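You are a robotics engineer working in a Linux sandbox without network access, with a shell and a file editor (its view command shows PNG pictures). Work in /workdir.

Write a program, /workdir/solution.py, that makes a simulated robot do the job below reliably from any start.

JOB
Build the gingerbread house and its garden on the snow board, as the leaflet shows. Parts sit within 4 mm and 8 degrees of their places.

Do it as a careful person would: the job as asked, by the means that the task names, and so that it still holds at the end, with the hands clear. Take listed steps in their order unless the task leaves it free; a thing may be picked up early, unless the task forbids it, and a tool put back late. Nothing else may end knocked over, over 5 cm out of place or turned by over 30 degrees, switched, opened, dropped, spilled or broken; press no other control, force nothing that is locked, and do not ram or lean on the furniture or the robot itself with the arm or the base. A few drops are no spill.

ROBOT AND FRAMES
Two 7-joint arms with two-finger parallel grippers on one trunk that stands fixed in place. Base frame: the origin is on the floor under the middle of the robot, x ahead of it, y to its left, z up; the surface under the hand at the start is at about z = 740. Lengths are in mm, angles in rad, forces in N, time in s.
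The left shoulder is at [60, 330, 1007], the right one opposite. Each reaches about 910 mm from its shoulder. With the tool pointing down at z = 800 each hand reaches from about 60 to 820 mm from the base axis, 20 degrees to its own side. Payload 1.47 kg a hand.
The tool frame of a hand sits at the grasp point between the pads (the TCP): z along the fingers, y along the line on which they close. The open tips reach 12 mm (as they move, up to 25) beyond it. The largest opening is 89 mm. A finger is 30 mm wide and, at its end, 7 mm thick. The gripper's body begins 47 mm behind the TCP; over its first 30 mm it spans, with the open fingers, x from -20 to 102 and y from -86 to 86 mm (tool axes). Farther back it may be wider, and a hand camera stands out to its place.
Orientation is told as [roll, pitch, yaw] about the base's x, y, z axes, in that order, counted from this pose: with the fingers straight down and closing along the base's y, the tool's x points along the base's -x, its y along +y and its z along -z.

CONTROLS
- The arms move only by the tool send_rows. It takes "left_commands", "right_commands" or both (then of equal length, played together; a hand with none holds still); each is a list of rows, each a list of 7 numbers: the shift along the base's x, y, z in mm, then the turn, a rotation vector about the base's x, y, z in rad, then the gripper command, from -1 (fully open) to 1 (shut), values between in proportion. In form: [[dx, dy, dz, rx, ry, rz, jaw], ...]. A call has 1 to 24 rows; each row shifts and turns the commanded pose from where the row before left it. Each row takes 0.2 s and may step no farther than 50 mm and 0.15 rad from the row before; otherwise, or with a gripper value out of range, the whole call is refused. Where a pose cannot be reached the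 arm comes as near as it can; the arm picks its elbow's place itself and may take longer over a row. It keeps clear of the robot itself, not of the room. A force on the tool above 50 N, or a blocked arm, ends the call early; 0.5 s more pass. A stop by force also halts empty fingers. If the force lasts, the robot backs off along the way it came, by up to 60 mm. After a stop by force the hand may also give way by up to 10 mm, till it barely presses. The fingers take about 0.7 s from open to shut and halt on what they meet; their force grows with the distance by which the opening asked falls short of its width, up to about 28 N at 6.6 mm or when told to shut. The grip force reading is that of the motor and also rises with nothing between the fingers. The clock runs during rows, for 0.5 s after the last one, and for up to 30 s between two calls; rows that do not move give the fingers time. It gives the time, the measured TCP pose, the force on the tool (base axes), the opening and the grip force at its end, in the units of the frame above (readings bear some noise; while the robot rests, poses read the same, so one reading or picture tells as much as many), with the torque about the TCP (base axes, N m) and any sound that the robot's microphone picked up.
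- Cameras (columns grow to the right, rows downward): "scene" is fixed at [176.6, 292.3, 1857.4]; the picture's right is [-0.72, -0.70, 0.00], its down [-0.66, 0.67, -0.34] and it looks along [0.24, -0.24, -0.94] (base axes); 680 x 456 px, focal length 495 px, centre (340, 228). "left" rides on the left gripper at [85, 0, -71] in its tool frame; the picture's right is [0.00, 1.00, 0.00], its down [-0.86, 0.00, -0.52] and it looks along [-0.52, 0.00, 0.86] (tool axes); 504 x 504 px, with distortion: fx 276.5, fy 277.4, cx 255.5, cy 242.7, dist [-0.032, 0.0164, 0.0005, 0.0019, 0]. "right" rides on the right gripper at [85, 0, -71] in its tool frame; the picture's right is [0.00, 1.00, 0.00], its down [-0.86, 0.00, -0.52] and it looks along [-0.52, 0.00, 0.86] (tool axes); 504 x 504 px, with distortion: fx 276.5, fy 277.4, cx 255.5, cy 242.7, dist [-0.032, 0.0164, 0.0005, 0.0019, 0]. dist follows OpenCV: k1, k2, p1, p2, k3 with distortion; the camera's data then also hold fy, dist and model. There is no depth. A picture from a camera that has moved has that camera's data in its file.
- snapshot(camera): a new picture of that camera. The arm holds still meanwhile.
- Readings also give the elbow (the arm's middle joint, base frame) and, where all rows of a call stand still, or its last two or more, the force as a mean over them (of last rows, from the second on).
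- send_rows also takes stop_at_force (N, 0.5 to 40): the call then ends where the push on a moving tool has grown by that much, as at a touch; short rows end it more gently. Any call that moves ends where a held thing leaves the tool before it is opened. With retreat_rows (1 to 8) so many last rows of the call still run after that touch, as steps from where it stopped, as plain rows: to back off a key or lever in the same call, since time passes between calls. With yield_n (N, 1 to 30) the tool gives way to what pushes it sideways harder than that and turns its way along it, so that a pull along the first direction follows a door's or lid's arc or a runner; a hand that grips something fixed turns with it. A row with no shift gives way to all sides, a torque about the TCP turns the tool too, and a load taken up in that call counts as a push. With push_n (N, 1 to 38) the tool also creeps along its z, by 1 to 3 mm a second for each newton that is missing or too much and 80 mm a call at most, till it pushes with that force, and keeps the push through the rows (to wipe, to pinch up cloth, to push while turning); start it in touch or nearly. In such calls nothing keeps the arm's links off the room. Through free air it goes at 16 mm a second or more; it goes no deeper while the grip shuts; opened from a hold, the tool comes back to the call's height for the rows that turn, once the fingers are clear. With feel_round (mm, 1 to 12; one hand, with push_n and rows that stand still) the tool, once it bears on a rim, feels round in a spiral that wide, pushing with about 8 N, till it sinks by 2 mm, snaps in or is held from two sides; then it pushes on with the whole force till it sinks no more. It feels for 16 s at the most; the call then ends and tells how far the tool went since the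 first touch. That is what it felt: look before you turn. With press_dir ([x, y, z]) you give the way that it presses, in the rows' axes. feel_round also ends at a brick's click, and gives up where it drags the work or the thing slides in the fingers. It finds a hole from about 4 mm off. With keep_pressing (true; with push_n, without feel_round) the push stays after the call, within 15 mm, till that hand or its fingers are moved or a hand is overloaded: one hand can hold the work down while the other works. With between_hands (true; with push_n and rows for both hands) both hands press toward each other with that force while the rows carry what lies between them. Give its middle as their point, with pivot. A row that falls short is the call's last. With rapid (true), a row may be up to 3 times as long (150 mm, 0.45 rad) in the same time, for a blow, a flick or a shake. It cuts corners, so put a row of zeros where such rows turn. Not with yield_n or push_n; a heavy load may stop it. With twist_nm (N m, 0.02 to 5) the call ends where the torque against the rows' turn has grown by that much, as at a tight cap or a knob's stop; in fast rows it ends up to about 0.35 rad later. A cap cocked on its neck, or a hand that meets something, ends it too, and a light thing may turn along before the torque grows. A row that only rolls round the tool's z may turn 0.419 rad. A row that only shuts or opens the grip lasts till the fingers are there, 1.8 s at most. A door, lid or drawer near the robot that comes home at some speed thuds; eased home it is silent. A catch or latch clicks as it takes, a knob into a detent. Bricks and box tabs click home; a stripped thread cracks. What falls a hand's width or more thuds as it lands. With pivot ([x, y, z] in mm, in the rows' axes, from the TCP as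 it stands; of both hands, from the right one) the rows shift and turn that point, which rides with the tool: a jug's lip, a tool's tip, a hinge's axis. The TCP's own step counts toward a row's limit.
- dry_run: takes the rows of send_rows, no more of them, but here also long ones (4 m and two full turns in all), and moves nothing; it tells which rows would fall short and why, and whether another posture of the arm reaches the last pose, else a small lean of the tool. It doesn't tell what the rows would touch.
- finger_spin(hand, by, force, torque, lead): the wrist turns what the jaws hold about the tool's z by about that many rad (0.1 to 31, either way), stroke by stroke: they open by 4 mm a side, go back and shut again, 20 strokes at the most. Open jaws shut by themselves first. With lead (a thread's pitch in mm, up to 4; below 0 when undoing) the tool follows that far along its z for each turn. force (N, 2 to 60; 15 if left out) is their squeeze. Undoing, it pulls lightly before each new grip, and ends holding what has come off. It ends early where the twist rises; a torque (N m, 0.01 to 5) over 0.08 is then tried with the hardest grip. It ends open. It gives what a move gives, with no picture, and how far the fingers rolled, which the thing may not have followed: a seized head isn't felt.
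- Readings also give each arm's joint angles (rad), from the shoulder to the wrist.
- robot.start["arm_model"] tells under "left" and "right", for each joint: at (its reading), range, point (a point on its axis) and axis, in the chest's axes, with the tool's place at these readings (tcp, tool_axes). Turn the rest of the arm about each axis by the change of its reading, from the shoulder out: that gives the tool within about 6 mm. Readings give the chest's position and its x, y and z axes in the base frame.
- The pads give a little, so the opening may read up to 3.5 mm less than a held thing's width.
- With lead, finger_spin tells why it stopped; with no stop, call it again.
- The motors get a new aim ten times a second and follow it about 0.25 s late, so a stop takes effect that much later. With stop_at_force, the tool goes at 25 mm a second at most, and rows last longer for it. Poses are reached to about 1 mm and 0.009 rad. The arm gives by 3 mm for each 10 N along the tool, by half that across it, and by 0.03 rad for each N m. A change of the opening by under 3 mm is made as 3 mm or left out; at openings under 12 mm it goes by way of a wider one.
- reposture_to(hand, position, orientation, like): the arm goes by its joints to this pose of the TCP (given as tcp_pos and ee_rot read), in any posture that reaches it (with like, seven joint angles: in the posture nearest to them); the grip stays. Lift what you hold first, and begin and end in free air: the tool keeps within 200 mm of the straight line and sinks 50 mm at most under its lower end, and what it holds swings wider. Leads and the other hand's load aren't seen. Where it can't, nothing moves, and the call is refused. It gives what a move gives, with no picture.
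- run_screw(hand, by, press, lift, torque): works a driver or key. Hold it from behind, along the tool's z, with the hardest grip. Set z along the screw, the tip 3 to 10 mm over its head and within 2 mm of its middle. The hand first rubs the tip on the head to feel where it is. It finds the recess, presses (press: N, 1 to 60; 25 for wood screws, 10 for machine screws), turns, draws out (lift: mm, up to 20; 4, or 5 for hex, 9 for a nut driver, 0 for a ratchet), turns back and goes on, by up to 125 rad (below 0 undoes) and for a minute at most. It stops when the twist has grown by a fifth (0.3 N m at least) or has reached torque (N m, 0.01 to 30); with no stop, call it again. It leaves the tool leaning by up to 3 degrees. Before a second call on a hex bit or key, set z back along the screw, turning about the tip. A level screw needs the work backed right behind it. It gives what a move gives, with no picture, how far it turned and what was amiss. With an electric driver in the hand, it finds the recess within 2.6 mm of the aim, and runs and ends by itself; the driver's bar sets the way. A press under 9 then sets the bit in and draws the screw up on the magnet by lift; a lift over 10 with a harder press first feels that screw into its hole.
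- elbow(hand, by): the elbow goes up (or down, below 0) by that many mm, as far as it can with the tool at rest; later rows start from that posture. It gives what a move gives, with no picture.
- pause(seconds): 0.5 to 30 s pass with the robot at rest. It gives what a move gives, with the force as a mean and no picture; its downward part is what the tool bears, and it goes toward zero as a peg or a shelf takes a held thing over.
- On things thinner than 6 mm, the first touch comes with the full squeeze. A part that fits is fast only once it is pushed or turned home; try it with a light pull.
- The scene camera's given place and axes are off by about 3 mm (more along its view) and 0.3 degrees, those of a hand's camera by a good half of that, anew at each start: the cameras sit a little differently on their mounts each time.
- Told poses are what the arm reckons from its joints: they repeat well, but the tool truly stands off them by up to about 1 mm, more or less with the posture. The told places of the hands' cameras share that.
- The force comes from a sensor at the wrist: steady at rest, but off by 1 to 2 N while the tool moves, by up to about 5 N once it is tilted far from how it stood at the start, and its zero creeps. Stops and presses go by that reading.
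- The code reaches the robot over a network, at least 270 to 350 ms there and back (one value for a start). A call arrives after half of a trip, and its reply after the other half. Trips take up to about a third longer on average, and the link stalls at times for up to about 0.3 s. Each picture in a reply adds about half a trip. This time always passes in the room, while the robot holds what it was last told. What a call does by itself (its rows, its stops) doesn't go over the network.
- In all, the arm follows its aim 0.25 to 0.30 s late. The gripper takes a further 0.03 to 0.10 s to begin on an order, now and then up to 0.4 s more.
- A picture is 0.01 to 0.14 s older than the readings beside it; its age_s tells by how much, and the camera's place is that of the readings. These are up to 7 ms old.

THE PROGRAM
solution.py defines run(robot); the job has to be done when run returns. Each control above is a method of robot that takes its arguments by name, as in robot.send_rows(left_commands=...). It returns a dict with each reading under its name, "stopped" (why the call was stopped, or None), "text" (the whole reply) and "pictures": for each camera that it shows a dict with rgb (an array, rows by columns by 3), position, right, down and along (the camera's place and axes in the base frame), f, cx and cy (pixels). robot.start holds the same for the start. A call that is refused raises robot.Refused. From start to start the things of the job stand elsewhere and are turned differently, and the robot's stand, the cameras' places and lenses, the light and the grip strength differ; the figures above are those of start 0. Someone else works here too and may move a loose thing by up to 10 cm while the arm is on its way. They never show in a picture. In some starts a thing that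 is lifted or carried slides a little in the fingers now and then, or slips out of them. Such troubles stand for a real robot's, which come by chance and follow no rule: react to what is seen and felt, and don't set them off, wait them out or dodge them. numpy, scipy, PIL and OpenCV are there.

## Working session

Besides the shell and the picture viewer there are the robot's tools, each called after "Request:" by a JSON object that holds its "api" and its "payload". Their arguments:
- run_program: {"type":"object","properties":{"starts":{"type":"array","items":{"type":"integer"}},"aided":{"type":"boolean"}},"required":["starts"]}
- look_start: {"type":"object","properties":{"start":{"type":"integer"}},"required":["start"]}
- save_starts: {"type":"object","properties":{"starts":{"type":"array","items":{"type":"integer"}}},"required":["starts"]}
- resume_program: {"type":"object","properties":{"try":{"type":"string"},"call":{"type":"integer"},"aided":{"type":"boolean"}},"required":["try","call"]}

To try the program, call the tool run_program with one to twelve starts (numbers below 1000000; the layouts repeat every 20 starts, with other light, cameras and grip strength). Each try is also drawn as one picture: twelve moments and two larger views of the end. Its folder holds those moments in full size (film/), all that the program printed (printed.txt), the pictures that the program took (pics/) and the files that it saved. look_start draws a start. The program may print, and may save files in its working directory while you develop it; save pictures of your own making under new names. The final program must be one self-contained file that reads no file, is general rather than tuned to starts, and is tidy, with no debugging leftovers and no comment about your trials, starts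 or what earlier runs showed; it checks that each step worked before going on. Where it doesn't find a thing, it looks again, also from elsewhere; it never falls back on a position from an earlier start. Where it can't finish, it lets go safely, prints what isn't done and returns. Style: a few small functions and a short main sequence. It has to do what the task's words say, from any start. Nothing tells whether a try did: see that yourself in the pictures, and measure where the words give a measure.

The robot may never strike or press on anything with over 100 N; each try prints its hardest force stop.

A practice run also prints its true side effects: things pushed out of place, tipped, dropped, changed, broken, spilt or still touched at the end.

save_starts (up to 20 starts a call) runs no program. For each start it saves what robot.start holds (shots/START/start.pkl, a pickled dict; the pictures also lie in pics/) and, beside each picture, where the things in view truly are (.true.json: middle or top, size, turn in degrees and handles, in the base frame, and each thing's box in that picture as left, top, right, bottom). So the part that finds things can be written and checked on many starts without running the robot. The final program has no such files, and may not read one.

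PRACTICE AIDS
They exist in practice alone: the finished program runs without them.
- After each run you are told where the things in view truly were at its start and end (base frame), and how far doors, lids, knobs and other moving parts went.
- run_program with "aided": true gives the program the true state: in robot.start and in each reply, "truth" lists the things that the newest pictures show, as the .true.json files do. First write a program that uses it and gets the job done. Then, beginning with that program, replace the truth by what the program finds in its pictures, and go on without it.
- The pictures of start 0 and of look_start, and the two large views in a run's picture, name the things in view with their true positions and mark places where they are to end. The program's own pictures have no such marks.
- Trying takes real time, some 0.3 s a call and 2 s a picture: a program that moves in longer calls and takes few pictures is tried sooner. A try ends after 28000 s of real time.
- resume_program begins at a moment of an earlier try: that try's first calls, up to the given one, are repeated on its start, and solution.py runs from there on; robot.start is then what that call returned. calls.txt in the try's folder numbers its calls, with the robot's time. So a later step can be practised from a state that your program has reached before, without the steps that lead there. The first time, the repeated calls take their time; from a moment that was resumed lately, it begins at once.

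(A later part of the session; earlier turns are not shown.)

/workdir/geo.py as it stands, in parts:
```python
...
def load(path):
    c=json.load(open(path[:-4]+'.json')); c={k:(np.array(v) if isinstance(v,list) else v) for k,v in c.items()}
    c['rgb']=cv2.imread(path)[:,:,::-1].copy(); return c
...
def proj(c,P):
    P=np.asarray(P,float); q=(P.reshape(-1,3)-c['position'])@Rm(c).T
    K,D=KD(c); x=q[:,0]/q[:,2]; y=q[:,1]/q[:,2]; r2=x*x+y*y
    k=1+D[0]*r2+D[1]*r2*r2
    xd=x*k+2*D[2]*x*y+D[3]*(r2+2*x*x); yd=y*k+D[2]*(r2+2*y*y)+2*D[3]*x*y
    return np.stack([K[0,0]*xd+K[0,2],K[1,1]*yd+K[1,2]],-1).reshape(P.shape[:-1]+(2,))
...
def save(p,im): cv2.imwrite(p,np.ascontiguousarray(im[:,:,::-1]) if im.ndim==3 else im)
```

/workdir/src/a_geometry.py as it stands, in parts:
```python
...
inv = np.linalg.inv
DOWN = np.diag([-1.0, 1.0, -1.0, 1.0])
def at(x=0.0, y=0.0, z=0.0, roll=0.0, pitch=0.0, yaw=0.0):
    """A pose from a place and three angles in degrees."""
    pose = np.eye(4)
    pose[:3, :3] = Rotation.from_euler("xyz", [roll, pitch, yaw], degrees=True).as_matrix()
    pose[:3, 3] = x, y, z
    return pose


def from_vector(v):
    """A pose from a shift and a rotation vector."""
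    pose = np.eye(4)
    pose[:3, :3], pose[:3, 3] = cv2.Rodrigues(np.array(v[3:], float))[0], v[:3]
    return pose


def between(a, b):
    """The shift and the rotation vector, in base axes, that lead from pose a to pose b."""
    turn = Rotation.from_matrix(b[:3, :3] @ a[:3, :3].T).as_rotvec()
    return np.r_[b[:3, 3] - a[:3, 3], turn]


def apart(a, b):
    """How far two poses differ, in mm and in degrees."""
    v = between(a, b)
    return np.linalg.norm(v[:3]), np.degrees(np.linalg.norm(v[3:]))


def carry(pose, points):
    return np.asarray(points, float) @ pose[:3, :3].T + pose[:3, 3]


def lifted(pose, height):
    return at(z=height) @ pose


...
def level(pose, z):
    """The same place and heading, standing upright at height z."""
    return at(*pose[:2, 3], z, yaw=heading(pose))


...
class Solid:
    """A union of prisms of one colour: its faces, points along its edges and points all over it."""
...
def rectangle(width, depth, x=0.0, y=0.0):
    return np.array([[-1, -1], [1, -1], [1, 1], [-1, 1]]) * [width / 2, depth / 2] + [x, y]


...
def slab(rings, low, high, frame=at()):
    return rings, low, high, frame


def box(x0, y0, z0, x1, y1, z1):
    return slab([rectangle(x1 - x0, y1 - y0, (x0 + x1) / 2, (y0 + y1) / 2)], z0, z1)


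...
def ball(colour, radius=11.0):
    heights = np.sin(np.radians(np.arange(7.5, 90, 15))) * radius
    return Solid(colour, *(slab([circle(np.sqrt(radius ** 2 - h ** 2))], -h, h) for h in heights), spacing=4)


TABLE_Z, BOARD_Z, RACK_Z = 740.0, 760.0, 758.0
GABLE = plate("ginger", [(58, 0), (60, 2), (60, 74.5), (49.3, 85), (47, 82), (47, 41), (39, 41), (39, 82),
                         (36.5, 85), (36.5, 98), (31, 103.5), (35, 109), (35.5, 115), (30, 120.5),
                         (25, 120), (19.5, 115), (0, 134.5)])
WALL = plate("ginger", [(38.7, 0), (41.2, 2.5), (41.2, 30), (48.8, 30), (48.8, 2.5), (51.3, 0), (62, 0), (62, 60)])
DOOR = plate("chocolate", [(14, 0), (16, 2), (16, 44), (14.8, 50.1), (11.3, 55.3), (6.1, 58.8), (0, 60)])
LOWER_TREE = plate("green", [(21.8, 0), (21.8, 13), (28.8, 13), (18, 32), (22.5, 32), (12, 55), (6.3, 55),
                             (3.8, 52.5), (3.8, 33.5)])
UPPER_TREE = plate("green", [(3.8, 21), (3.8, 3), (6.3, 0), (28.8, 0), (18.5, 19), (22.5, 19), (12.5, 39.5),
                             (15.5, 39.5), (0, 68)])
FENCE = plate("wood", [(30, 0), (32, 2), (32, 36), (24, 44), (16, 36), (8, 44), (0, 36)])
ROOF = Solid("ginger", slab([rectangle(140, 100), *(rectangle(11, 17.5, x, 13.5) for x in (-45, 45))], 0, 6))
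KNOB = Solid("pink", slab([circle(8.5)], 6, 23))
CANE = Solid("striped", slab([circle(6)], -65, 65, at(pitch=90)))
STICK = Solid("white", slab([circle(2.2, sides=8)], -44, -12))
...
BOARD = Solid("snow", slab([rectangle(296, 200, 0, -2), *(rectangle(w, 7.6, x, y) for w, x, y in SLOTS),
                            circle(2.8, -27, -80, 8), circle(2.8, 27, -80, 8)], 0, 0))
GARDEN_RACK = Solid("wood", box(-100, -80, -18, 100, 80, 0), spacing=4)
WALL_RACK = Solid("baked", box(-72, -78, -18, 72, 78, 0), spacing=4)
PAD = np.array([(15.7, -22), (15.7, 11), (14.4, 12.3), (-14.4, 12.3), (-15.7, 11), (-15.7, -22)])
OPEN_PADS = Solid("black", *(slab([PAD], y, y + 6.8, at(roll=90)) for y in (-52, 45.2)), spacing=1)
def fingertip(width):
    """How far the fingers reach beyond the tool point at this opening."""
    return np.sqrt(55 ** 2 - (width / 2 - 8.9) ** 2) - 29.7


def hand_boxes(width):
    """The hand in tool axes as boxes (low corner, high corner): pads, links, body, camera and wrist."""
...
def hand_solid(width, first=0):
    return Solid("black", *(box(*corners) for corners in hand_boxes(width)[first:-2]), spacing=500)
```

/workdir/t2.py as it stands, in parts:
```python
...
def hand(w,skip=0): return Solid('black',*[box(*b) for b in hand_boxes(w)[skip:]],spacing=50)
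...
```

View /workdir/tmp/a.png

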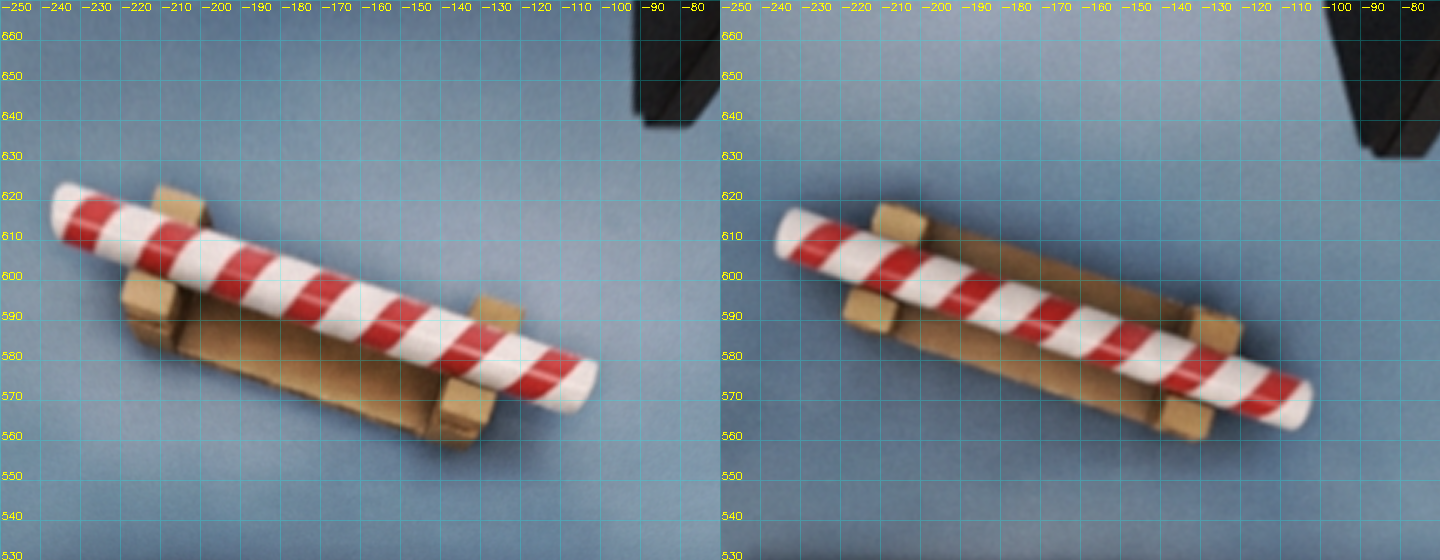

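```bash
cd /workdir && grep -v "^ $" runs/010_start0/printed.txt | tail -14 | cut -c1-170; grep -v "^ $" runs/009_start0/printed.txt | head -30 | cut -c1-150; tail -32 runs/009_start0/solution.py
```

```text
back t 49.1 cmd [0. 0. 0.] dp [-0.9  0.3  0.5] rot [-3. -3. -2.] F [-0.2  0.3  0. ] 
stopped stopped in row 10 (left hand): the force on the tool changed by as much as was asked; the commanded pose now lies on the row's line, as far along as the tool got
[0, 0, -20] n10 s0 {'stop_at_force': 2} t 52.4 cmd [  0.   0. -20.] dp [  0.4  -0.1 -15.4] rot [-2. -2.  0.] F [ 0.2 -0.2  0.4] stopped in row 10 (left hand):
pause t 53.7 cmd [  0.   0. -20.] dp [ -0.7   0.7 -15.2] rot [-3. -2.  0.] F [-0.2  0.4  0.5] 
back t 54.7 cmd [0. 0. 0.] dp [-0.4  0.1 -0.3] rot [3. 3. 0.] F [-0.1  0.   0.1] 
stopped stopped in row 4 (left hand): the force on the tool changed by as much as was asked; the commanded pose now lies on the row's line, as far along as the tool got
[0, 0, -20] n4 s0 {'stop_at_force': 2} t 56.6 cmd [  0.   0. -20.] dp [  0.5  -0.5 -15.4] rot [2. 3. 0.] F [0.  0.8 2.1] stopped in row 4 (left hand): 
pause t 57.9 cmd [  0.   0. -20.] dp [  0.5  -0.5 -15.3] rot [2. 3. 0.] F [-0.1  0.   0.1] 
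back t 59.1 cmd [0. 0. 0.] dp [-0.4  0.3  0.8] rot [ 1. -4.  0.] F [-0.1  0.3  0.3] 
stopped stopped in row 18 (left hand): the force on the tool changed by as much as was asked; the commanded pose now lies on the row's line, as far along as the tool got
[0, 0, -20] n20 s0 {'stop_at_force': 1} t 63.5 cmd [  0.   0. -20.] dp [  0.1   0.1 -14.9] rot [ 1. -4.  0.] F [-0.1  0.1  0.2] stopped in row 18 (left hand):
pause t 64.8 cmd [  0.   0. -20.] dp [  0.1   0.2 -15. ] rot [ 1. -4.  0.] F [-0.1 -0.1  0.3] 
back t 65.9 cmd [0. 0. 0.] dp [-0.8  0.3 -0.1] rot [ 1. -4.  0.] F [-0.1  0.3  0.2] 

edge 65 8.0 p [ 545.5 -135.5  791.9] w 64.8 gf 0.1 F [ 0.  -0.2  0.2] T [0.03, -0.01, 0.01] [[505.0, -135.0, 769.0], [545.0, -135.0, 769.0]] []
edge 64 10.6 p [ 545.5 -135.5  791.9] w 64.1 gf 0.0 F [-0.1  0.   0.3] T [0.01, -0.02, 0.01] [[505.0, -135.0, 769.0], [545.0, -135.0, 769.0]] []
edge 63 13.1 p [ 545.5 -135.5  791.9] w 64.1 gf 2.5 F [0.1 0.  0.2] T [0.0, 0.02, 0.01] [[505.0, -135.0, 769.0], [545.0, -135.0, 769.0]] []
edge 62 15.7 p [ 545.5 -135.5  791.9] w 64.1 gf 4.7 F [0.1 0.1 0.2] T [-0.01, 0.01, 0.01] [[505.0, -135.0, 769.0], [545.0, -135.0, 769.0]] []
edge 61 18.3 p [ 545.5 -135.5  791.9] w 64.1 gf 10.3 F [-0.2 -0.1  0.3] T [0.01, -0.02, 0.01] [[505.0, -135.0, 769.0], [545.0, -135.0, 769.0]] []
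edge 60 20.8 p [ 545.5 -135.4  792. ] w 64.1 gf 14.1 F [-0.1 -0.1  0.4] T [0.02, -0.01, 0.01] [[505.0, -135.0, 769.0], [545.0, -135.0, 769.0]] []
edge 58 23.4 p [ 545.5 -135.4  792.1] w 64.1 gf 21.4 F [-0.3  0.1  0.2] T [-0.02, -0.04, 0.01] [[505.0, -135.0, 769.0], [545.0, -135.0, 769.0]] []
edge 55 25.9 p [ 545.5 -135.4  792.1] w 55.3 gf 0.0 F [ 0.  -0.2  0.2] T [0.03, -0.01, 0.01] [[505.0, -135.0, 769.0], [-17303.0, 8543.0, -59978.0]] []
face 7.5 36.7 p [ 504.5 -134.4  800.6] w 8.8 gf 0.1 F [-0.5  0.4  0.1] T [-0.05, -0.08, 0.01] [[505.0, -135.0, 769.0], [-17303.0, 8543.0, -59978.0]] [
face 7 39.0 p [ 504.5 -134.4  800.6] w 7.6 gf 0.1 F [-0.5  0.1  0.2] T [-0.01, -0.08, 0.0] [[505.0, -135.0, 769.0], [-17303.0, 8543.0, -59978.0]] []
face 6.5 41.6 p [ 504.5 -134.4  800.6] w 7.6 gf 0.1 F [-0.4  0.3  0. ] T [-0.05, -0.08, 0.01] [[505.0, -135.0, 769.0], [-17303.0, 8543.0, -59978.0]] [
face 6 44.1 p [ 504.5 -134.4  800.6] w 7.2 gf 0.1 F [-0.4  0.2 -0.1] T [-0.03, -0.06, 0.01] [[505.0, -135.0, 769.0], [-17303.0, 8543.0, -59978.0]] []
face 5.5 46.8 p [ 504.4 -134.4  800.6] w 7.2 gf 2.0 F [-0.5  0.2  0.2] T [-0.03, -0.07, 0.01] [[504.0, -135.0, 769.0], [-17303.0, 8543.0, -59978.0]] [
face 5 49.3 p [ 504.4 -134.4  800.6] w 6.8 gf 2.2 F [-0.3  0.2  0.1] T [-0.02, -0.05, 0.01] [[505.0, -135.0, 769.0], [-17303.0, 8543.0, -59978.0]] []
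face 4.5 52.6 p [ 504.4 -134.4  800.4] w 8.5 gf 18.2 F [-0.3  0.1  0.2] T [-0.01, -0.05, 0.01] [[-17301.0, 2543.0, -59978.0], [-17303.0, 8543.0, -5997

        e=np.linalg.norm(s.p-p); a=Rot.from_matrix(R@s.R.T).magnitude()
        if e>3 or a>.02: print(s.side,'go',np.round(p,1),'err %.1f %.3f'%(e,a),np.round(r[s.side+'_joint angles'],2))
        return r
    def snap(s): return s.robot.snapshot(camera=s.side)
    def view(s,target,R,dist):
        cam=np.array(target)-dist*(R@np.array([-.517,0,.856]))
        s.go(cam-R@np.array([85,0,-71.]),R); return s.snap()
def jaw_for(w): return float(np.interp(w,[0,7.9,22,44.8,66.8,88.7],[.975,.8,.5,0,-.5,-1]))
def grip(a,j):
    a.jaw=j; r=a.rows([[0,0,0,0,0,0,j]]); print('grip',j,a.w,r[a.side+'_gripper_force']); return r
def fine(a,p,R,n=2):
    for i in range(n):
        r=a.go(p,R)
    return r
def run(robot):
    L,R=Arm(robot,'left'),Arm(robot,'right')
    T=lambda a,yaw=0: ori(0,a,yaw)
    YR=-np.pi/2
    def test(name,x,y,z,yaw,wo,seq):
        R.jaw=jaw_for(wo); R.go([x,y,880],T(0,yaw))
        fine(R,[x,y,z],T(0,yaw)); R.snap()
        for w in seq:
            j=jaw_for(w) if w>0 else 1
            R.jaw=j; r=R.rows([[0,0,0,0,0,0,j]])
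            f=[t['centre'] for t in r['truth'] if 'fence' in t['name']]
            print(name,w,r['t'],'p',R.p.round(1),'w',R.w,'gf',r['right_gripper_force'],'F',R.f,'T',r['right_wrist_torque'],f,[l for l in r['text'].split('\n') if ':' not in l or 'sound' in l])
            R.jaw=jaw_for(wo); R.rows([[0,0,0,0,0,0,R.jaw]])
            if sum(c[2]<0 for c in f)>=(1 if name=='edge' else 2): R.snap(); break
        R.go([x,y,880],T(0,yaw))
    test('edge',545,-135,793,0,72,[65,64,63,62,61,60,58,55,0])
    test('face',505,-135,801,YR,14,[7.5,7,6.5,6,5.5,5,4.5,4,3,2,0])
    print(' \n'*1200)
```

```bash
cd /workdir && python3 - <<'E'
s=open('src/a_geometry.py').read()
s=s.replace('WALL_RACK = Solid("baked", box(-72, -78, -18, 72, 78, 0), spacing=4)','''WALL_RACK = Solid("baked", box(-75, -76, -18, 75, 76, 0), spacing=4)
LEAFLET = Solid("white", slab([rectangle(420, 297, 0, 148.5)], 0, 0, at(roll=62)), spacing=4)''')
open('src/a_geometry.py','w').write(s)
E
cat > src/b_vision.py <<'E'

# ---------------------------------------------------------------- pictures

HUES = {"blue": (-0.17, 0.09), "neutral": (0.02, -0.03), "ginger": (0.47, -0.47), "wood": (0.22, -0.47),
        "green": (-0.45, -0.7), "red": (0.9, -0.12), "yellow": (0.1, -0.92), "pink": (0.3, 0.05)}


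def ramp(value, low, high):
    return np.clip((value - low) / (high - low), 0, 1)


def colour_maps(rgb):
    """For each material, how much each pixel looks like it (0 to 1)."""
    smooth = cv2.GaussianBlur(rgb, (0, 0), 0.7) + 6
    red, blue = (np.log(smooth[..., i] / smooth[..., 1]) for i in (0, 2))
    gaps = np.array([np.hypot(red - r, blue - b) for r, b in HUES.values()])
    odds = np.exp((gaps.min(0) - gaps) / 0.035)
    value, pale = smooth.max(2), smooth.min(2)
    maps = dict(zip(HUES, odds / odds.sum(0) * ramp(value, 25, 45)))
    maps["white"] = maps["neutral"] * ramp(value, 85, 125)
    maps["black"] = ramp(value, 85, 50) * ramp(np.abs(red - blue), 0.35, 0.2)
    maps["snow"] = maps["white"] * ramp(pale / cv2.dilate(pale, np.ones((11, 11))), 0.65, 0.87)
    maps["striped"] = maps["white"] + maps["red"] + maps["pink"]
    maps["chocolate"] = ramp(red, 0.12, 0.22) * ramp(value, 135, 105) * ramp(red + blue, -0.2, -0.08)
    maps["baked"] = maps["ginger"] + maps["wood"]
    return {name: m.astype(np.float32) for name, m in maps.items()}


def sample(image, uv):
    """The image's values at pixel places; 0 outside of it."""
    flat = np.asarray(uv, np.float32).reshape(len(uv), -1, 2)
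    values = cv2.remap(image, flat[..., 0], flat[..., 1], cv2.INTER_LINEAR)
    return values.reshape(np.shape(uv)[:-1] + image.shape[2:])


class View:
    """A picture without distortion, with its camera's pose and its colour maps."""

    def __init__(self, picture, mount=at()):
        f = picture["f"]
        self.lens = np.array([[f, 0, picture["cx"]], [0, picture.get("fy", f), picture["cy"]], [0, 0, 1]])
        rgb = np.asarray(picture["rgb"], np.float32)
        grid = cv2.initUndistortRectifyMap(self.lens, np.array(picture.get("dist", [0.0] * 5), float), None,
                                           self.lens, rgb.shape[1::-1], cv2.CV_32FC1)
        self.rgb = cv2.remap(rgb, *grid, cv2.INTER_CUBIC, borderMode=cv2.BORDER_REPLICATE).clip(0, 255)
        self.maps = colour_maps(self.rgb)
        axes = np.array([picture["right"], picture["down"], picture["along"]]).T
        self.pose = from_vector(np.r_[picture["position"], Rotation.from_matrix(axes).as_rotvec()]) @ mount

    def project(self, points):
        seen = carry(inv(self.pose), points) @ self.lens.T
        return seen[..., :2] / np.maximum(seen[..., 2:], 1.0)

    def cover(self, bodies, scale=1):
        """A mask of the pixels that the (solid, pose) pairs fill."""
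        mask = np.zeros(np.array(self.rgb.shape[:2]) * scale, np.uint8)
        for solid, pose in bodies:
            to_camera = inv(self.pose) @ pose
            for face in solid.faces:
                rings = [carry(to_camera, ring) @ self.lens.T for ring in face]
                if rings[0][:, 2].min() > 5:
                    corners = [((r[:, :2] / r[:, 2:] + 0.5) * scale - 0.5) * 16 for r in rings]
                    cv2.fillPoly(mask, [c.round().astype(np.int32) for c in corners], 1, shift=4)
        return mask.astype(np.float32)

    def hidden_by(self, bodies):
        return cv2.dilate(self.cover(bodies), np.ones((7, 7)))


def outline(view, solid, pose, hidden, floor):
    """The model's edge points on its visible outline, their pixels and outward normals."""
    world = carry(pose, solid.points)
    uv = view.project(world)
    along = view.project(world + 0.5 * solid.tangents @ pose[:3, :3].T) - uv
    length = np.linalg.norm(along, axis=1, keepdims=True) + 1e-9
    normals = along[:, ::-1] * [1, -1] / length
    filled = view.cover([(solid, pose)], 3)
    side = [sample(filled, (uv + s * normals) * 3 + 1) for s in (-0.9, 0.9)]
    keep = (uv > 8).all(1) & (uv < np.array(view.rgb.shape[1::-1]) - 9).all(1) & (world[:, 2] > floor)
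    keep &= (np.abs(side[0] - side[1]) > 0.8) & (length[:, 0] > 0.05) & (sample(hidden, uv) == 0)
    return solid.points[keep], uv[keep], (normals * np.sign(side[0] - side[1])[:, None])[keep]


def edge_offsets(view, colour, uv, normals, reach):
    """How far along each normal the colour ends, and whether it clearly does."""
    steps = np.arange(-reach - 3, reach + 3.1, 0.5)
    line = uv[:, None] + normals[:, None] * steps[:, None]
    kernel = np.array([[1, 1, 1, 1, 1, 0, 0, 0, -1, -1, -1, -1, -1]], np.float32) / 5
    drop = cv2.filter2D(sample(view.maps[colour], line), -1, kernel)[:, 6:-6]
    best = np.argmax(drop - 0.25 * np.abs(steps[6:-6]) / reach, axis=1)
    offsets, span = steps[6:-6][best], np.arange(-2.5, 2.6, 0.5)
    clear = drop[np.arange(len(uv)), best] > 0.4
    for _ in range(2):
        rgb = sample(view.rgb, uv[:, None] + normals[:, None] * (offsets[:, None] + span)[..., None])
        contrast = rgb[:, 0] - rgb[:, -1]
        share = ((rgb - rgb[:, -1:]) * contrast[:, None]).sum(2) / ((contrast ** 2).sum(1)[:, None] + 1)
        offsets = offsets + np.clip((share[:, 1:-1].sum(1) + 0.5) * 0.5 - 2.5, -1, 1)
    return offsets, clear & (np.linalg.norm(contrast, axis=1) > 12)


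def fit(view, solids, pose, slack, hidden, frame=None, reach=10, floor=0.0):
    """Fits the solids' outline to a picture.

    slack holds how far the pose may be off along (mm) and about (degrees) the axes of frame.
    Gives the pose, and the share of the outline that the picture confirms.
    """
    frame = pose if frame is None else frame
    local = inv(frame) @ pose
    slack = np.r_[slack[:3], np.radians(slack[3:]), 0.3] + 1e-9
    state = np.zeros(7)  # the shift, the turn, and how much blur widens the outline

    def posed(change=0.0):
        return frame @ from_vector(state[:6] + change) @ local

    for span in (reach, reach, max(3, reach // 2), 3, 2):
        rows, offsets, total = [np.zeros((0, 7))], [[]], 0
        for solid in solids:
            points, uv, normals = outline(view, solid, posed(), hidden, floor)
            if len(points):
                found, clear = edge_offsets(view, solid.colour, uv, normals, span)
                slopes = [((view.project(carry(posed(d), points)) - uv) * normals).sum(1) / 1e-4
                          for d in np.eye(6) * 1e-4]
                rows.append(np.c_[np.transpose(slopes), np.ones(len(uv))][clear])
                offsets.append(found[clear] - state[6])
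                total += len(points)
        rows, offsets, step = np.vstack(rows) * slack, np.concatenate(offsets), np.zeros(7)
        for width in np.geomspace(span, max(0.35, span / 8), 8):
            weights = 0.15 / width ** 2 / (1 + ((offsets - rows @ step) / width) ** 2) ** 2
            step = np.linalg.solve(rows.T * weights @ rows + np.eye(7), rows.T * weights @ offsets - state / slack)
        state += step * slack
    fit.state, fit.total = state, total  # DEV
    return posed(), (np.abs(offsets - rows @ step) < 1).sum() / max(total, 30)


def calibrate(picture, tool):
    """The camera's offset from its told place, from where its picture shows the open pads."""
    view = View(picture)
    hidden = view.hidden_by([(hand_solid(89, first=2), tool)])
    seen, share = fit(view, [OPEN_PADS], tool, [2, 2, 3, 0, 0, 0.2], hidden, view.pose)
    return inv(view.pose) @ tool @ inv(seen) @ view.pose, share


def likeness(view, hidden, marks, places):
    """How well the picture shows the marks, for each place (x, y, yaw) of a thing."""
    cos, sin, scores = np.cos(places[:, 2:]), np.sin(places[:, 2:]), []
    for colour, points in marks.items():
        x, y, z = points.T
        world = np.broadcast_arrays(places[:, :1] + cos * x - sin * y, places[:, 1:2] + sin * x + cos * y, z)
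        scores.append(sample(view.maps[colour] * (1 - hidden), view.project(np.stack(world, -1))).mean(1))
    return np.prod(np.add(scores, 0.02), 0) ** (1 / len(marks))


def search(view, hidden, marks, near, radius):
    """The likeliest place of a thing on the floor plan, within a radius, and its score.

    marks holds, by colour, points in the thing's own plan with their heights over the floor.
    """
    random = np.random.default_rng(0)
    colour, points = next(iter(marks.items()))
    size = np.ptp(points[:, :2], axis=0).max() / 2
    spots = np.c_[near + random.uniform(-radius, radius, (30000, 2)), np.full(30000, points[:, 2].mean())]
    spots = spots[np.argsort(-sample(view.maps[colour] * (1 - hidden), view.project(spots)).round(), kind="stable")]
    places = np.c_[spots[:2500, :2], random.uniform(-np.pi, np.pi, 2500)]
    for spread in (0.4, 0.25, 0.15, 0.08, 0.04, 0.02, 0.01):
        best = places[np.argsort(-likeness(view, hidden, marks, places))[:50]]
        places = np.r_[best, np.repeat(best, 12, 0) + random.normal(0, spread, (600, 3)) * [size, size, 1]]
    return at(*best[0, :2], yaw=np.degrees(best[0, 2])), likeness(view, hidden, marks, best[:1])[0]
E
cat > src/c_arm.py <<'E'


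# ---------------------------------------------------------------- the arms

TRAVEL_Z = 1040.0
JAW_WIDTHS, JAW_COMMANDS = [0, 7.9, 22, 44.8, 66.8, 88.7], [0.975, 0.8, 0.5, 0, -0.5, -1]


class Failure(Exception):
    """A step did not work."""


class Arm:
    """One arm with its hand and camera: what it reads, where it can reach, and its moves."""

    def __init__(self, robot, side):
        self.robot, self.side, self.sign = robot, side, 1 if side == "left" else -1
        start, model = robot.start, robot.start["arm_model"][side]
        chest, self.tool = at(*start["chest position"]), at(*model["tcp"])
        chest[:3, :3], self.tool[:3, :3] = np.transpose(start["chest axes"]), np.transpose(model["tool_axes"])
        self.tool = chest @ self.tool
        self.points, self.axes = carry(chest, model["point"]), model["axis"] @ chest[:3, :3].T
        self.zero, self.limits = np.array(model["at"]), np.transpose(model["range"])
        self.jaw, self.mount, self.trust = -1.0, at(), 0.0
        self.read(start)
        self.calibrate(start["pictures"][side])

    def read(self, reply):
        self.pose = at(*reply[self.side + "_tcp_pos"], *np.degrees(reply[self.side + "_ee_rot"])) @ DOWN
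        self.joints = np.array(reply[self.side + "_joint angles"])
        self.width = reply[self.side + "_gripper_width"]
        self.reply = reply  # DEV

    def calibrate(self, picture):
        mount, share = calibrate(picture, self.pose)
        if share > self.trust:
            self.mount, self.trust = mount, share

    def look(self):
        picture = self.robot.snapshot(camera=self.side)["pictures"][self.side]
        if self.width > 88:
            self.calibrate(picture)
        view = View(picture, self.mount)
        view.hand = hand_solid(self.width), self.pose
        return view

    def forward(self, joints):
        """The tool's pose at these joint angles, and how it moves with each of them."""
        pose, points, axes = np.eye(4), [], []
        for point, axis, angle in zip(self.points, self.axes, joints - self.zero):
            points.append(carry(pose, point))
            axes.append(pose[:3, :3] @ axis)
            turn = from_vector(np.r_[point, axis * angle])
            turn[:3, 3] -= turn[:3, :3] @ point
            pose = pose @ turn
        pose = pose @ self.tool
        return pose, np.c_[np.cross(axes, pose[:3, 3] - points), axes].T

    def posture(self, tool):
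        """Joint angles that reach a pose with the elbow up, and their strain (infinite out of reach)."""
        x, y = (tool[:3, 3] - self.points[0])[:2]
        joints = np.array([np.arctan2(y, x) * self.axes[0, 2], 0.3, 0, 1.8, 0, 0.9, 0])
        scale, pull = np.array([0.005] * 3 + [1] * 3), np.array([0, 0, 2, 0, 1, 0, 0]) * 1e-3
        joints[6] = between(self.forward(joints)[0], tool)[5] * np.sign(self.forward(joints)[1][5, 6])
        for _ in range(30):
            pose, slopes = self.forward(joints)
            error, slopes = between(pose, tool) * scale, slopes * scale[:, None]
            step = np.linalg.solve(slopes.T @ slopes + np.diag(pull + 2e-3), slopes.T @ error - pull * joints)
            joints += step / max(1, np.abs(step).max() / 0.5)
            if np.abs(step).max() < 0.004:
                break
        joints[6] = (joints[6] + np.pi) % (2 * np.pi) - np.pi
        margins = np.r_[joints - self.limits[0], self.limits[1] - joints, joints[3] - 0.3]
        if np.abs(error).max() > 0.012 or margins.min() < 0:
            return joints, np.inf
        return joints, np.exp(-margins / 0.15).sum() + 0.1 * (joints[2] ** 2 + joints[4] ** 2)

    def ceiling(self, pose):
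        """How high the tool can go over this place, turned as it is."""
        wrist = pose[:3, 3] - 247 * pose[:3, 2] - self.points[0]
        return pose[2, 3] - wrist[2] + np.sqrt(max(0.0, 625 ** 2 - (np.hypot(*wrist[:2]) - 76) ** 2))

    def rows(self, path, step):
        rows = []
        for a, b in zip([self.pose, *path], path):
            change = between(a, b)
            count = int(np.ceil(max(np.linalg.norm(change[:3]) / step, np.linalg.norm(change[3:]) / 0.14, 1)))
            rows += [[*map(float, change / count), self.jaw]] * count
        return rows

    def send(self, rows, **options):
        """Plays rows; tells why they were stopped, if they were."""
        for first in range(0, len(rows), 24):
            reply = self.robot.send_rows(**{self.side + "_commands": rows[first:first + 24]}, **options)
            self.read(reply)
            if reply["stopped"]:
                return reply["stopped"]

    def move(self, *path, step=45):
        stopped = self.send(self.rows(path, step))
        gap, angle = apart(self.pose, path[-1])
        if stopped or gap > 5 or angle > 3:
            raise Failure(stopped or f"the {self.side} arm fell short by {gap:.0f} mm and {angle:.0f} degrees")

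    def feel(self, *path, step=5, force=2):
        """Moves till the hand touches something; tells whether it did."""
        stopped = self.send(self.rows(path, step), stop_at_force=force)
        if stopped and "force" not in stopped:
            raise Failure(stopped)
        return bool(stopped)

    def set_width(self, *widths):
        for width in widths:
            self.jaw = float(np.interp(width, JAW_WIDTHS, JAW_COMMANDS))
            self.send([[0, 0, 0, 0, 0, 0, self.jaw]])

    def route(self, goal, joints):
        """A way up, across and down to a pose, along which the hand turns as the joints allow."""
        path, count = [], int(2 + min(16, np.abs(joints - self.joints).max() / 0.25))
        for s in np.linspace(0, 1, count):
            pose = self.forward(self.joints + s * (joints - self.joints))[0] if 0 < s < 1 else (goal if s else self.pose).copy()
            pose[:3, 3] = self.pose[:3, 3] + s * (goal - self.pose)[:3, 3]
            path.append(lifted(pose, max(0.0, min(TRAVEL_Z, self.ceiling(pose)) - pose[2, 3])))
        return [*path, goal]

    def travel(self, goal):
        joints, strain = self.posture(goal)
        path = self.route(goal, joints)
        legs = [[*map(float, between(a, b)), self.jaw] for a, b in zip([self.pose, *path], path)]
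        verdict = self.robot.dry_run(**{self.side + "_commands": legs})["text"]
        if "fall short" not in verdict:
            return self.move(*path)
        log("   dry run:", verdict, self.joints, joints)  # DEV
        self.move(path[0])
        angles = Rotation.from_matrix((goal @ DOWN)[:3, :3]).as_euler("xyz")
        self.read(self.robot.reposture_to(hand=self.side, position=path[-2][:3, 3].tolist(),
                                          orientation=angles.tolist(), like=joints.tolist()))
        self.move(goal)

    def park(self):
        home = at(300, 520 * self.sign, 1100, yaw=-90 * self.sign) @ DOWN
        if apart(self.pose, home)[0] > 20:
            self.travel(home)
E
cat > src/d_things.py <<'E'


# ---------------------------------------------------------------- the things of the job

class Thing:
    """A thing with its pose relative to its base: the board, a rack, a hand, or None for the table."""

    def __init__(self, name, solids, local, base=None, tints=()):
        self.name, self.solids, self.local, self.base, self.tints = name, solids, local, base, tints
        self.found = False

    @property
    def pose(self):
        return self.local if self.base is None else self.base.pose @ self.local

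    @property
    def middle(self):
        return carry(self.pose, self.solids[0].middle)

    def put(self, pose, base):
        self.base, self.local = base, pose if base is None else inv(base.pose) @ pose


class Part(Thing):
    """A thing to be built in.

    grips are tool poses in the part's frame, width is the opening there, and goals are the part's
    poses on the board that count as built in.  It goes in against its own z, by depth.
    """

    def __init__(self, name, solids, local, base, width, grips, goals, depth, tints=()):
        super().__init__(name, solids, local, base, tints)
        self.width, self.grips, self.goals, self.depth = width, grips, goals, depth


def grip(width, yaw, lean, height, out=0.0, up=0.0):
    """The tool's pose for fingertips at a height on a part, and out from its middle toward the lean."""
    tips = at(yaw=yaw) @ at(x=out * np.sign(lean), z=height, pitch=lean) @ DOWN
    return tips @ at(z=up - fingertip(width))


def face_grips(height):
    return [grip(6, yaw, lean, height) for yaw in (0, 180) for lean in (0, -20, 20)]


def edge_grips(width, out, leans):
    return [grip(width, yaw, lean, 17.5 + 15.7 * np.sin(np.radians(abs(lean))), out)
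            for yaw in (-90, 90) for lean in leans]


def ball_grips():
    """Grips on a lying lollipop's ball with the corner of the pads that is nearest to the table."""
    return [grip(22, yaw, side * lean, 0, up=7) @ at(x=-9.5 * side)
            for yaw, side in ((0, -1), (180, 1)) for lean in (39, 50, 62)]


def both_ways(pose):
    return [pose, pose @ at(yaw=180)]


def parts_in_order(wall_rack, garden_rack):
    """The parts as the leaflet lists them; the board's x points right and its y to the back."""
    def racked(name, solid, rack, x, y, width, grips, goal, depth):
        return Part(name, [solid], at(x, y, -11), rack, width, grips, both_ways(goal), depth)

    def roof(side):
        goal = at(0, 23, 121.5, yaw=90 * side) @ at(roll=45) @ at(y=-49.2)
        return Part("roof panel", [ROOF, KNOB], at(z=TABLE_Z), None, 17,
                    [grip(17, yaw, 0, 8.5) for yaw in (90, -90, 0, 180)], [goal], 11)

    def lollipop(colour, x):
        return Part(colour + " lollipop", [ball(colour), STICK], at(z=751, pitch=78), None, 22, ball_grips(),
                    [at(x, -80, 31, yaw=yaw) for yaw in range(0, 360, 15)], 13)

    return [
        racked("back gable", GABLE, wall_rack, 0, 19, 6, face_grips(104), at(0, 68, -13), 13),
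        racked("front gable", GABLE, wall_rack, 0, 57, 6, face_grips(104), at(0, -22, -13), 13),
        racked("right wall", WALL, wall_rack, 0, -57, 6, face_grips(38), at(43, 23, 0, yaw=90), 72),
        racked("left wall", WALL, wall_rack, 0, -19, 6, face_grips(38), at(-43, 23, 0, yaw=90), 72),
        racked("door", DOOR, garden_rack, -55, -20, 32, edge_grips(32, 7, (40, 28, -25)), at(0, -35, -13), 13),
        roof(-1), roof(1),
        Part("candy stick", [CANE], at(z=758), None, 12, [grip(12, yaw, 0, -3.5) for yaw in (0, 180)],
             both_ways(at(0, 23, 130, yaw=90)), 0, tints=("red",)),
        *(racked("lower tree", LOWER_TREE, garden_rack, 50, y, 6, face_grips(33), at(x, -22, -13), 13)
          for x, y in ((-113, -60), (113, -20))),
        *(racked("upper tree", UPPER_TREE, garden_rack, 50, y, 6, face_grips(40), at(x, -22, 0, yaw=90), 42)
          for x, y in ((-113, 20), (113, 60))),
        *(racked("fence", FENCE, garden_rack, -55, y, 64, edge_grips(64, 0, (35, 0, -15)), at(x, -82, -13), 13)
          for x, y in ((-85, 20), (85, 60))),
        lollipop("red", -27), lollipop("yellow", 27)]
E
cat > src/e_job.py <<'E'


# ---------------------------------------------------------------- finding things

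LOOSE, ON_BOARD = [8, 8, 1, 0.2, 0.2, 5], [2, 2, 3, 3, 3, 3]
IN_RACK, IN_HAND = [1, 0.7, 0.5, 0.7, 0.5, 0.5], [1.5, 0.3, 1.5, 0.7, 2, 1]


class Scene:
    """Where the things are, as far as the pictures have shown."""

    def __init__(self):
        self.board = Thing("snow board", [BOARD], at(z=BOARD_Z))
        racks = [Thing("wall rack", [WALL_RACK], at(z=RACK_Z)), Thing("garden rack", [GARDEN_RACK], at(z=RACK_Z))]
        self.parts = parts_in_order(*racks)
        self.things = [self.board, *racks, *self.parts, Thing("leaflet", [LEAFLET], at(z=TABLE_Z), tints=("baked",))]

    def known(self, but=None):
        return [t for t in self.things if t is not but and (t.base if isinstance(t.base, Thing) else t).found]

    def in_front(self, view, thing):
        """A mask of the hand and of the parts that may hide a thing or be taken for it."""
        def distance(t):
            return np.linalg.norm(t.middle - view.pose[:3, 3])

        parts = [t for t in self.known(but=thing) if isinstance(t, Part) and (
            t.base is thing or distance(t) < distance(thing) or t.solids[0].colour == thing.solids[0].colour)]
        return view.hidden_by([view.hand, *((s, t.pose) for t in parts for s in t.solids)])

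    def marks(self, thing):
        """Points of a thing and of what stands on it by colour, and points of the table around it."""
        plan, marks = inv(level(thing.pose, 0)), {}
        for t in [thing, *(p for p in self.parts if p.base is thing)]:
            for solid in t.solids:
                for colour in (solid.colour, *t.tints):
                    marks.setdefault(colour, []).extend(carry(plan @ t.pose, solid.inside))
        own = carry(plan @ thing.pose, thing.solids[0].points)
        low, high = own.min(0) - 9, own.max(0) + 9
        marks["blue"] = Solid("blue", box(*low[:2], TABLE_Z + 8, *high[:2], TABLE_Z + 8)).points
        return {colour: np.random.default_rng(0).permutation(points)[:80] for colour, points in marks.items()}

    def fit_loose(self, view, thing, pose):
        """Fits a thing that lies on the table near a pose, the better way round."""
        thing.put(pose, None)
        hidden = self.in_front(view, thing)
        poses = both_ways(pose) if thing.solids[0] in (BOARD, ROOF) else [pose]
        return max((fit(view, thing.solids, p, LOOSE, hidden, level(p, p[2, 3])) for p in poses), key=lambda f: f[1])

    def find(self, views, thing, near, radius):
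        """Searches pictures for a thing that lies on the table; tells whether it was found."""
        before, results = thing.pose, []
        alike = [(s, t.pose) for t in self.known(but=thing) if t.base is not thing and isinstance(t, Part)
                 for s in t.solids if s.colour == thing.solids[0].colour]
        for view in views:
            place, score = search(view, view.hidden_by([view.hand, *alike]), self.marks(thing), near, radius)
            pose, share = self.fit_loose(view, thing, place @ inv(level(before, 0)) @ before)
            log(f"   find {thing.name} {vec(pose)} score {score:.2f} share {share:.2f} n {fit.total}")  # DEV
            results.append((score * (share > 0.3), pose))
        score, pose = max(results, key=lambda r: r[0])
        thing.found = score > 0.3
        thing.put(pose if thing.found else before, None)
        return thing.found

    def confirm(self, view, thing, slack, frame=None):
        """Measures a thing near where it should be; tells whether the picture shows it there."""
        floor = BOARD_Z + 1 if isinstance(thing.base, Thing) else 0.0
        pose, share = fit(view, thing.solids, thing.pose, slack, self.in_front(view, thing), frame, floor=floor)
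        log(f"   fit {thing.name} d {vec(inv(thing.pose) @ pose)} share {share:.2f} n {fit.total}")  # DEV
        record(view, thing, pose, self.in_front(view, thing), floor)  # DEV
        if share > 0.45:
            thing.put(pose, thing.base)
        return share > 0.45

    def clearance(self, tool, width, but):
        """The least gap between a hand and the things around it."""
        points = np.vstack([carry(inv(tool) @ t.pose, np.r_[s.points[::2], s.inside[::2]])
                            for t in self.known(but) for s in t.solids])
        boxes = hand_boxes(width)[:, None]
        gaps = np.linalg.norm(np.maximum(0, np.maximum(boxes[..., :3] - points, points - boxes[..., 3:])), axis=2)
        body = carry(tool, Solid("black", *(box(*b) for b in boxes[4:, 0]), spacing=500).points)
        return min(gaps.min(), body[:, 2].min() - TABLE_Z - 15)


# ---------------------------------------------------------------- building

SIDESTEPS = [0, 0, 0.7, -0.7, 1.3, -1.3, 0, 2, -2]


class Builder:
    """Carries the parts to the board."""

    def __init__(self, robot):
        self.arms, self.scene = [Arm(robot, "left"), Arm(robot, "right")], Scene()

    def use(self, arm):
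        for other in self.arms:
            if other is not arm:
                other.park()

    def overview(self, arm, x, y):
        self.use(arm)
        arm.set_width(89)
        arm.travel(at(x, y * arm.sign, 1180, yaw=12 * arm.sign) @ DOWN)
        return arm.look()

    def survey(self):
        """Finds everything on the table, from further places if need be."""
        for x, y in ((375, 170), (450, 100), (300, 100)):
            views = [self.overview(arm, x, y) for arm in self.arms[::-1]]
            for thing in self.scene.things:
                if thing.base is None and not thing.found:
                    self.scene.find(views, thing, (520, 0), 650)
            if len(self.scene.known()) == len(self.scene.things):
                break
        roofs = [p for p in self.scene.parts if p.solids[0] is ROOF]
        if (roofs[0].middle[1] > roofs[1].middle[1]) != (self.scene.board.pose[1, 0] < 0):
            roofs[0].goals, roofs[1].goals = roofs[1].goals, roofs[0].goals

    def cost(self, arm, part, tool):
        gap = self.scene.clearance(tool, part.width + 10, part)
        strain = arm.posture(tool)[1] + arm.posture(lifted(tool, 70))[1]
        return strain + np.exp(-gap / 3) if gap > 1 else np.inf

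    def plan(self, part):
        """The arm, the grip and the way round that suit both ends of a part's way best."""
        options = []
        for arm in self.arms:
            for rank, hold in enumerate(part.grips):
                taking = self.cost(arm, part, part.pose @ hold) + 0.15 * (rank % (len(part.grips) // 2))
                options += [(taking + self.cost(arm, part, self.scene.board.pose @ goal @ hold), arm, hold, goal)
                            for goal in part.goals if taking < np.inf]
        cost, *choice = min(options, key=lambda o: o[0], default=[np.inf])
        if cost == np.inf:
            raise Failure("no grip reaches both its place and its goal")
        log(f"  plan {part.name}: {choice[0].side} cost {cost:.2f} grip {vec(choice[1] @ DOWN)} goal {vec(choice[2])}")  # DEV
        return choice

    def locate(self, arm, thing):
        """Measures a loose thing from where the hand is, and searches for it if it has been moved."""
        view = arm.look()
        if not (self.scene.confirm(view, thing, LOOSE, level(thing.pose, thing.pose[2, 3]))
                or self.scene.find([view], thing, thing.middle[:2], 130)):
            self.survey()
            if not thing.found:
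                raise Failure(f"the {thing.name} is not to be seen")
            return None
        return view

    def approach(self, part):
        """Brings a hand over a part, till the part is seen where the hand expects it."""
        for _ in range(4):
            arm, hold, goal = self.plan(part)
            self.use(arm)
            arm.set_width(part.width + 14)
            expected = part.pose
            arm.travel(lifted(expected @ hold, 70))
            view = self.locate(arm, part.base or part)
            gap, angle = apart(expected, part.pose)
            if view and gap < 15 and angle < 15:
                if part.base:
                    self.scene.confirm(view, part, IN_RACK)
                return arm, hold, goal
        raise Failure("it does not stay in place")

    def pick(self, arm, part, hold):
        tool = part.pose @ hold
        arm.move(lifted(tool, 45))
        if arm.feel(tool, force=3):
            raise Failure("the fingers met something on the way down")
        arm.move(tool)
        arm.set_width(part.width + 4, part.width - 3)
        log(f"   gripped width {arm.width} force {arm.reply[arm.side + '_gripper_force']} F {arm.reply[arm.side + '_contact_force']}")  # DEV
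        if abs(arm.width - part.width - 0.3) > 2:
            raise Failure("the fingers missed it")
        part.base, part.local = arm, inv(hold)
        arm.move(lifted(arm.pose, 16), step=4)

    def aim(self, arm, part):
        """Measures the board and the held part in one picture."""
        view = arm.look()
        self.scene.confirm(view, self.scene.board, [3, 3, 1.5, 0.3, 0.3, 1.5])
        self.scene.confirm(view, part, IN_HAND, arm.pose @ at(z=15))

    def insert(self, arm, part, goal):
        def tool(height, aside=0.0):
            return self.scene.board.pose @ goal @ at(y=aside, z=height) @ inv(part.local)

        arm.travel(lifted(tool(part.depth + 6), 60))
        self.aim(arm, part)
        arm.move(lifted(tool(part.depth + 6), 25))
        if arm.feel(tool(part.depth + 6)):
            raise Failure("it met something on the way down")
        for aside in SIDESTEPS:
            self.aim(arm, part)
            arm.move(tool(part.depth + 2.5, aside))
            arm.feel(tool(part.depth - 4, aside), step=1.5) or arm.feel(tool(-6, aside), step=3)
            short = (inv(self.scene.board.pose @ goal) @ part.pose)[2, 3]
            log(f"   aside {aside} at {vec(inv(self.scene.board.pose @ goal) @ part.pose)} F {arm.reply[arm.side + '_contact_force']}")  # DEV
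            if short < 5:
                return
            arm.move(tool(part.depth + 6, aside), step=8)
        raise Failure("it does not go in")

    def release(self, arm, part, base):
        part.put(part.pose, base)
        arm.set_width(part.width + 9)
        arm.move(arm.pose @ at(z=-30) if part.solids[0] is ROOF else lifted(arm.pose, 30), step=10)
        arm.move(lifted(arm.pose, 40))

    def build(self, part):
        arm, hold, goal = self.approach(part)
        self.pick(arm, part, hold)
        self.insert(arm, part, goal)
        self.release(arm, part, self.scene.board)
        view = arm.look()
        part.local = goal
        self.scene.confirm(view, self.scene.board, [3, 3, 1.5, 0.3, 0.3, 1.5])
        self.scene.confirm(view, part, ON_BOARD)


def run(robot):
    robot = Logged(robot)  # DEV
    builder = Builder(robot)
    builder.survey()
    for part in builder.scene.parts:
        log(f"== {part.name}")  # DEV
        try:
            builder.build(part)
        except (Failure, robot.Refused) as trouble:
            print(f"The {part.name} is not built in: {trouble}")
            log(truth(robot))  # DEV
            arm = part.base if isinstance(part.base, Arm) else None  # DEV
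            if arm: builder.release(arm, part, None)  # DEV
    for arm in builder.arms:
        arm.park()
    finish(robot, builder)  # DEV
E
cat > src/f_dev.py <<'E'


# DEV-BEGIN
import os, pickle
np.set_printoptions(precision=2, suppress=True, linewidth=200)
STATE = {"t": 0.0, "pic": 0, "calls": 0, "truth": {}, "records": []}
LOG = open("log.txt", "w") if os.environ.get("NOLOG") is None else None
def log(*a):
    print(f"[{STATE['t']:6.1f} c{STATE['calls']} p{STATE['pic']}]", *a, file=LOG, flush=True)
def vec(p):
    import warnings
    with warnings.catch_warnings():
        warnings.simplefilter("ignore")
        return np.r_[p[:3, 3], Rotation.from_matrix(p[:3, :3]).as_euler("xyz", degrees=True)]
class Logged:
    def __init__(s, robot): s.robot, s.start, s.Refused = robot, robot.start, robot.Refused
    def __getattr__(s, name):
        def call(**kw):
            STATE["calls"] += 1
            r = getattr(s.robot, name)(**kw)
            STATE["t"] = r.get("t", STATE["t"])
            if name == "snapshot":
                STATE["pic"] += 1
                if r.get("truth"): STATE["truth"] = r["truth"]
            if r["stopped"] and "as much as was asked" not in r["stopped"]: log("   STOP", name, r["stopped"])
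            extra = [l for l in r["text"].split("\n") if l and not l.startswith(("t:", "left_", "right_", "chest", "stopped", "every row"))]
            if extra and name not in ("snapshot", "dry_run"): log("   TEXT", [e[:200] for e in extra])
            return r
        return call
def truth(robot): return [(t["name"], t["centre"], t["yaw"], t["tilt"]) for t in STATE["truth"]]
def record(view, thing, pose, hidden, floor):
    dots = []
    for solid in thing.solids:
        p, uv, n = outline(view, solid, pose, hidden, floor)
        if len(p):
            o, c = edge_offsets(view, solid.colour, uv, n, 2)
            dots.append(np.c_[uv, c & (np.abs(o) < 1)].astype(np.float32))
    STATE["records"].append(dict(pic=STATE["pic"], name=thing.name, prior=thing.pose, pose=pose, view=view.pose, tool=view.hand[1],
                                 dots=np.vstack(dots) if dots else np.zeros((0, 3)), hidden=np.packbits(hidden > 0), floor=floor))
    pickle.dump(STATE["records"], open("records.pkl", "wb"))
def finish(robot, builder):
    robot.snapshot(camera="scene")
    log("END", truth(robot))
    print(" \n" * 1200)
# DEV-END
E
cat > make.py <<'E'
import glob,re,sys
s=''.join(open(f).read() for f in sorted(glob.glob('/workdir/src/*.py')))
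if 'final' in sys.argv:
    s=re.sub(r'\n*# DEV-BEGIN.*?# DEV-END\n','\n',s,flags=re.S)
    s=''.join(l for l in s.splitlines(True) if '# DEV' not in l)
open('/workdir/solution.py','w').write(s); compile(s,'solution.py','exec'); print(s.count('\n'),'lines')
E
cat > dev.py <<'E'
import glob,json,os,pickle,sys,time
os.environ['NOLOG']='1'
import numpy as np, cv2
exec(compile(''.join(open(f).read() for f in sorted(glob.glob('/workdir/src/*.py'))),'/workdir/solution.py','exec'))
from geo import load,save
def tile(ims,cols,out='/workdir/tmp/a.png'):
    ims=list(ims)
    while len(ims)%cols: ims.append(ims[0]*0)
    save(out,np.vstack([np.hstack(ims[i:i+cols]) for i in range(0,len(ims),cols)]))
class Fake:
    def __init__(s,n): s.start=pickle.load(open(f'/workdir/shots/{n%20}/start.pkl','rb'))
def layout(n):
    th={}
    for c in ['scene','left','right']:
        for t in json.load(open(f'/workdir/shots/{n%20}/pics/000_{c}.true.json'))['things']: th[(t['name'],tuple(t['centre']))]=t
    by={}
    for (k,c),t in sorted(th.items()): by.setdefault(k,[]).append(t)
    return by
def true_scene(n,scene):
    L=layout(n); b=L['snow board'][0]; scene.board.local=at(*b['centre'][:2],760,yaw=b['yaw'])
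    def rack(name,names,local):
        ts=[t for k in names for t in L.get(k,[])]
        t=ts[0]; c=np.mean([t['centre'] for t in ts],0); return at(*c[:2],758,yaw=t['yaw'])@at(*(-np.array(local)))
    scene.things[1].local=rack('w',['gable wall'],(0,38)); scene.things[2].local=rack('g',['chocolate door panel'],(-55,-20))
    for p,t in zip([p for p in scene.parts if p.name=='roof panel'],L['roof panel']): p.local=at(*t['centre'][:2],740,yaw=t['yaw'])
    for p in scene.parts:
        if 'lolli' in p.name:
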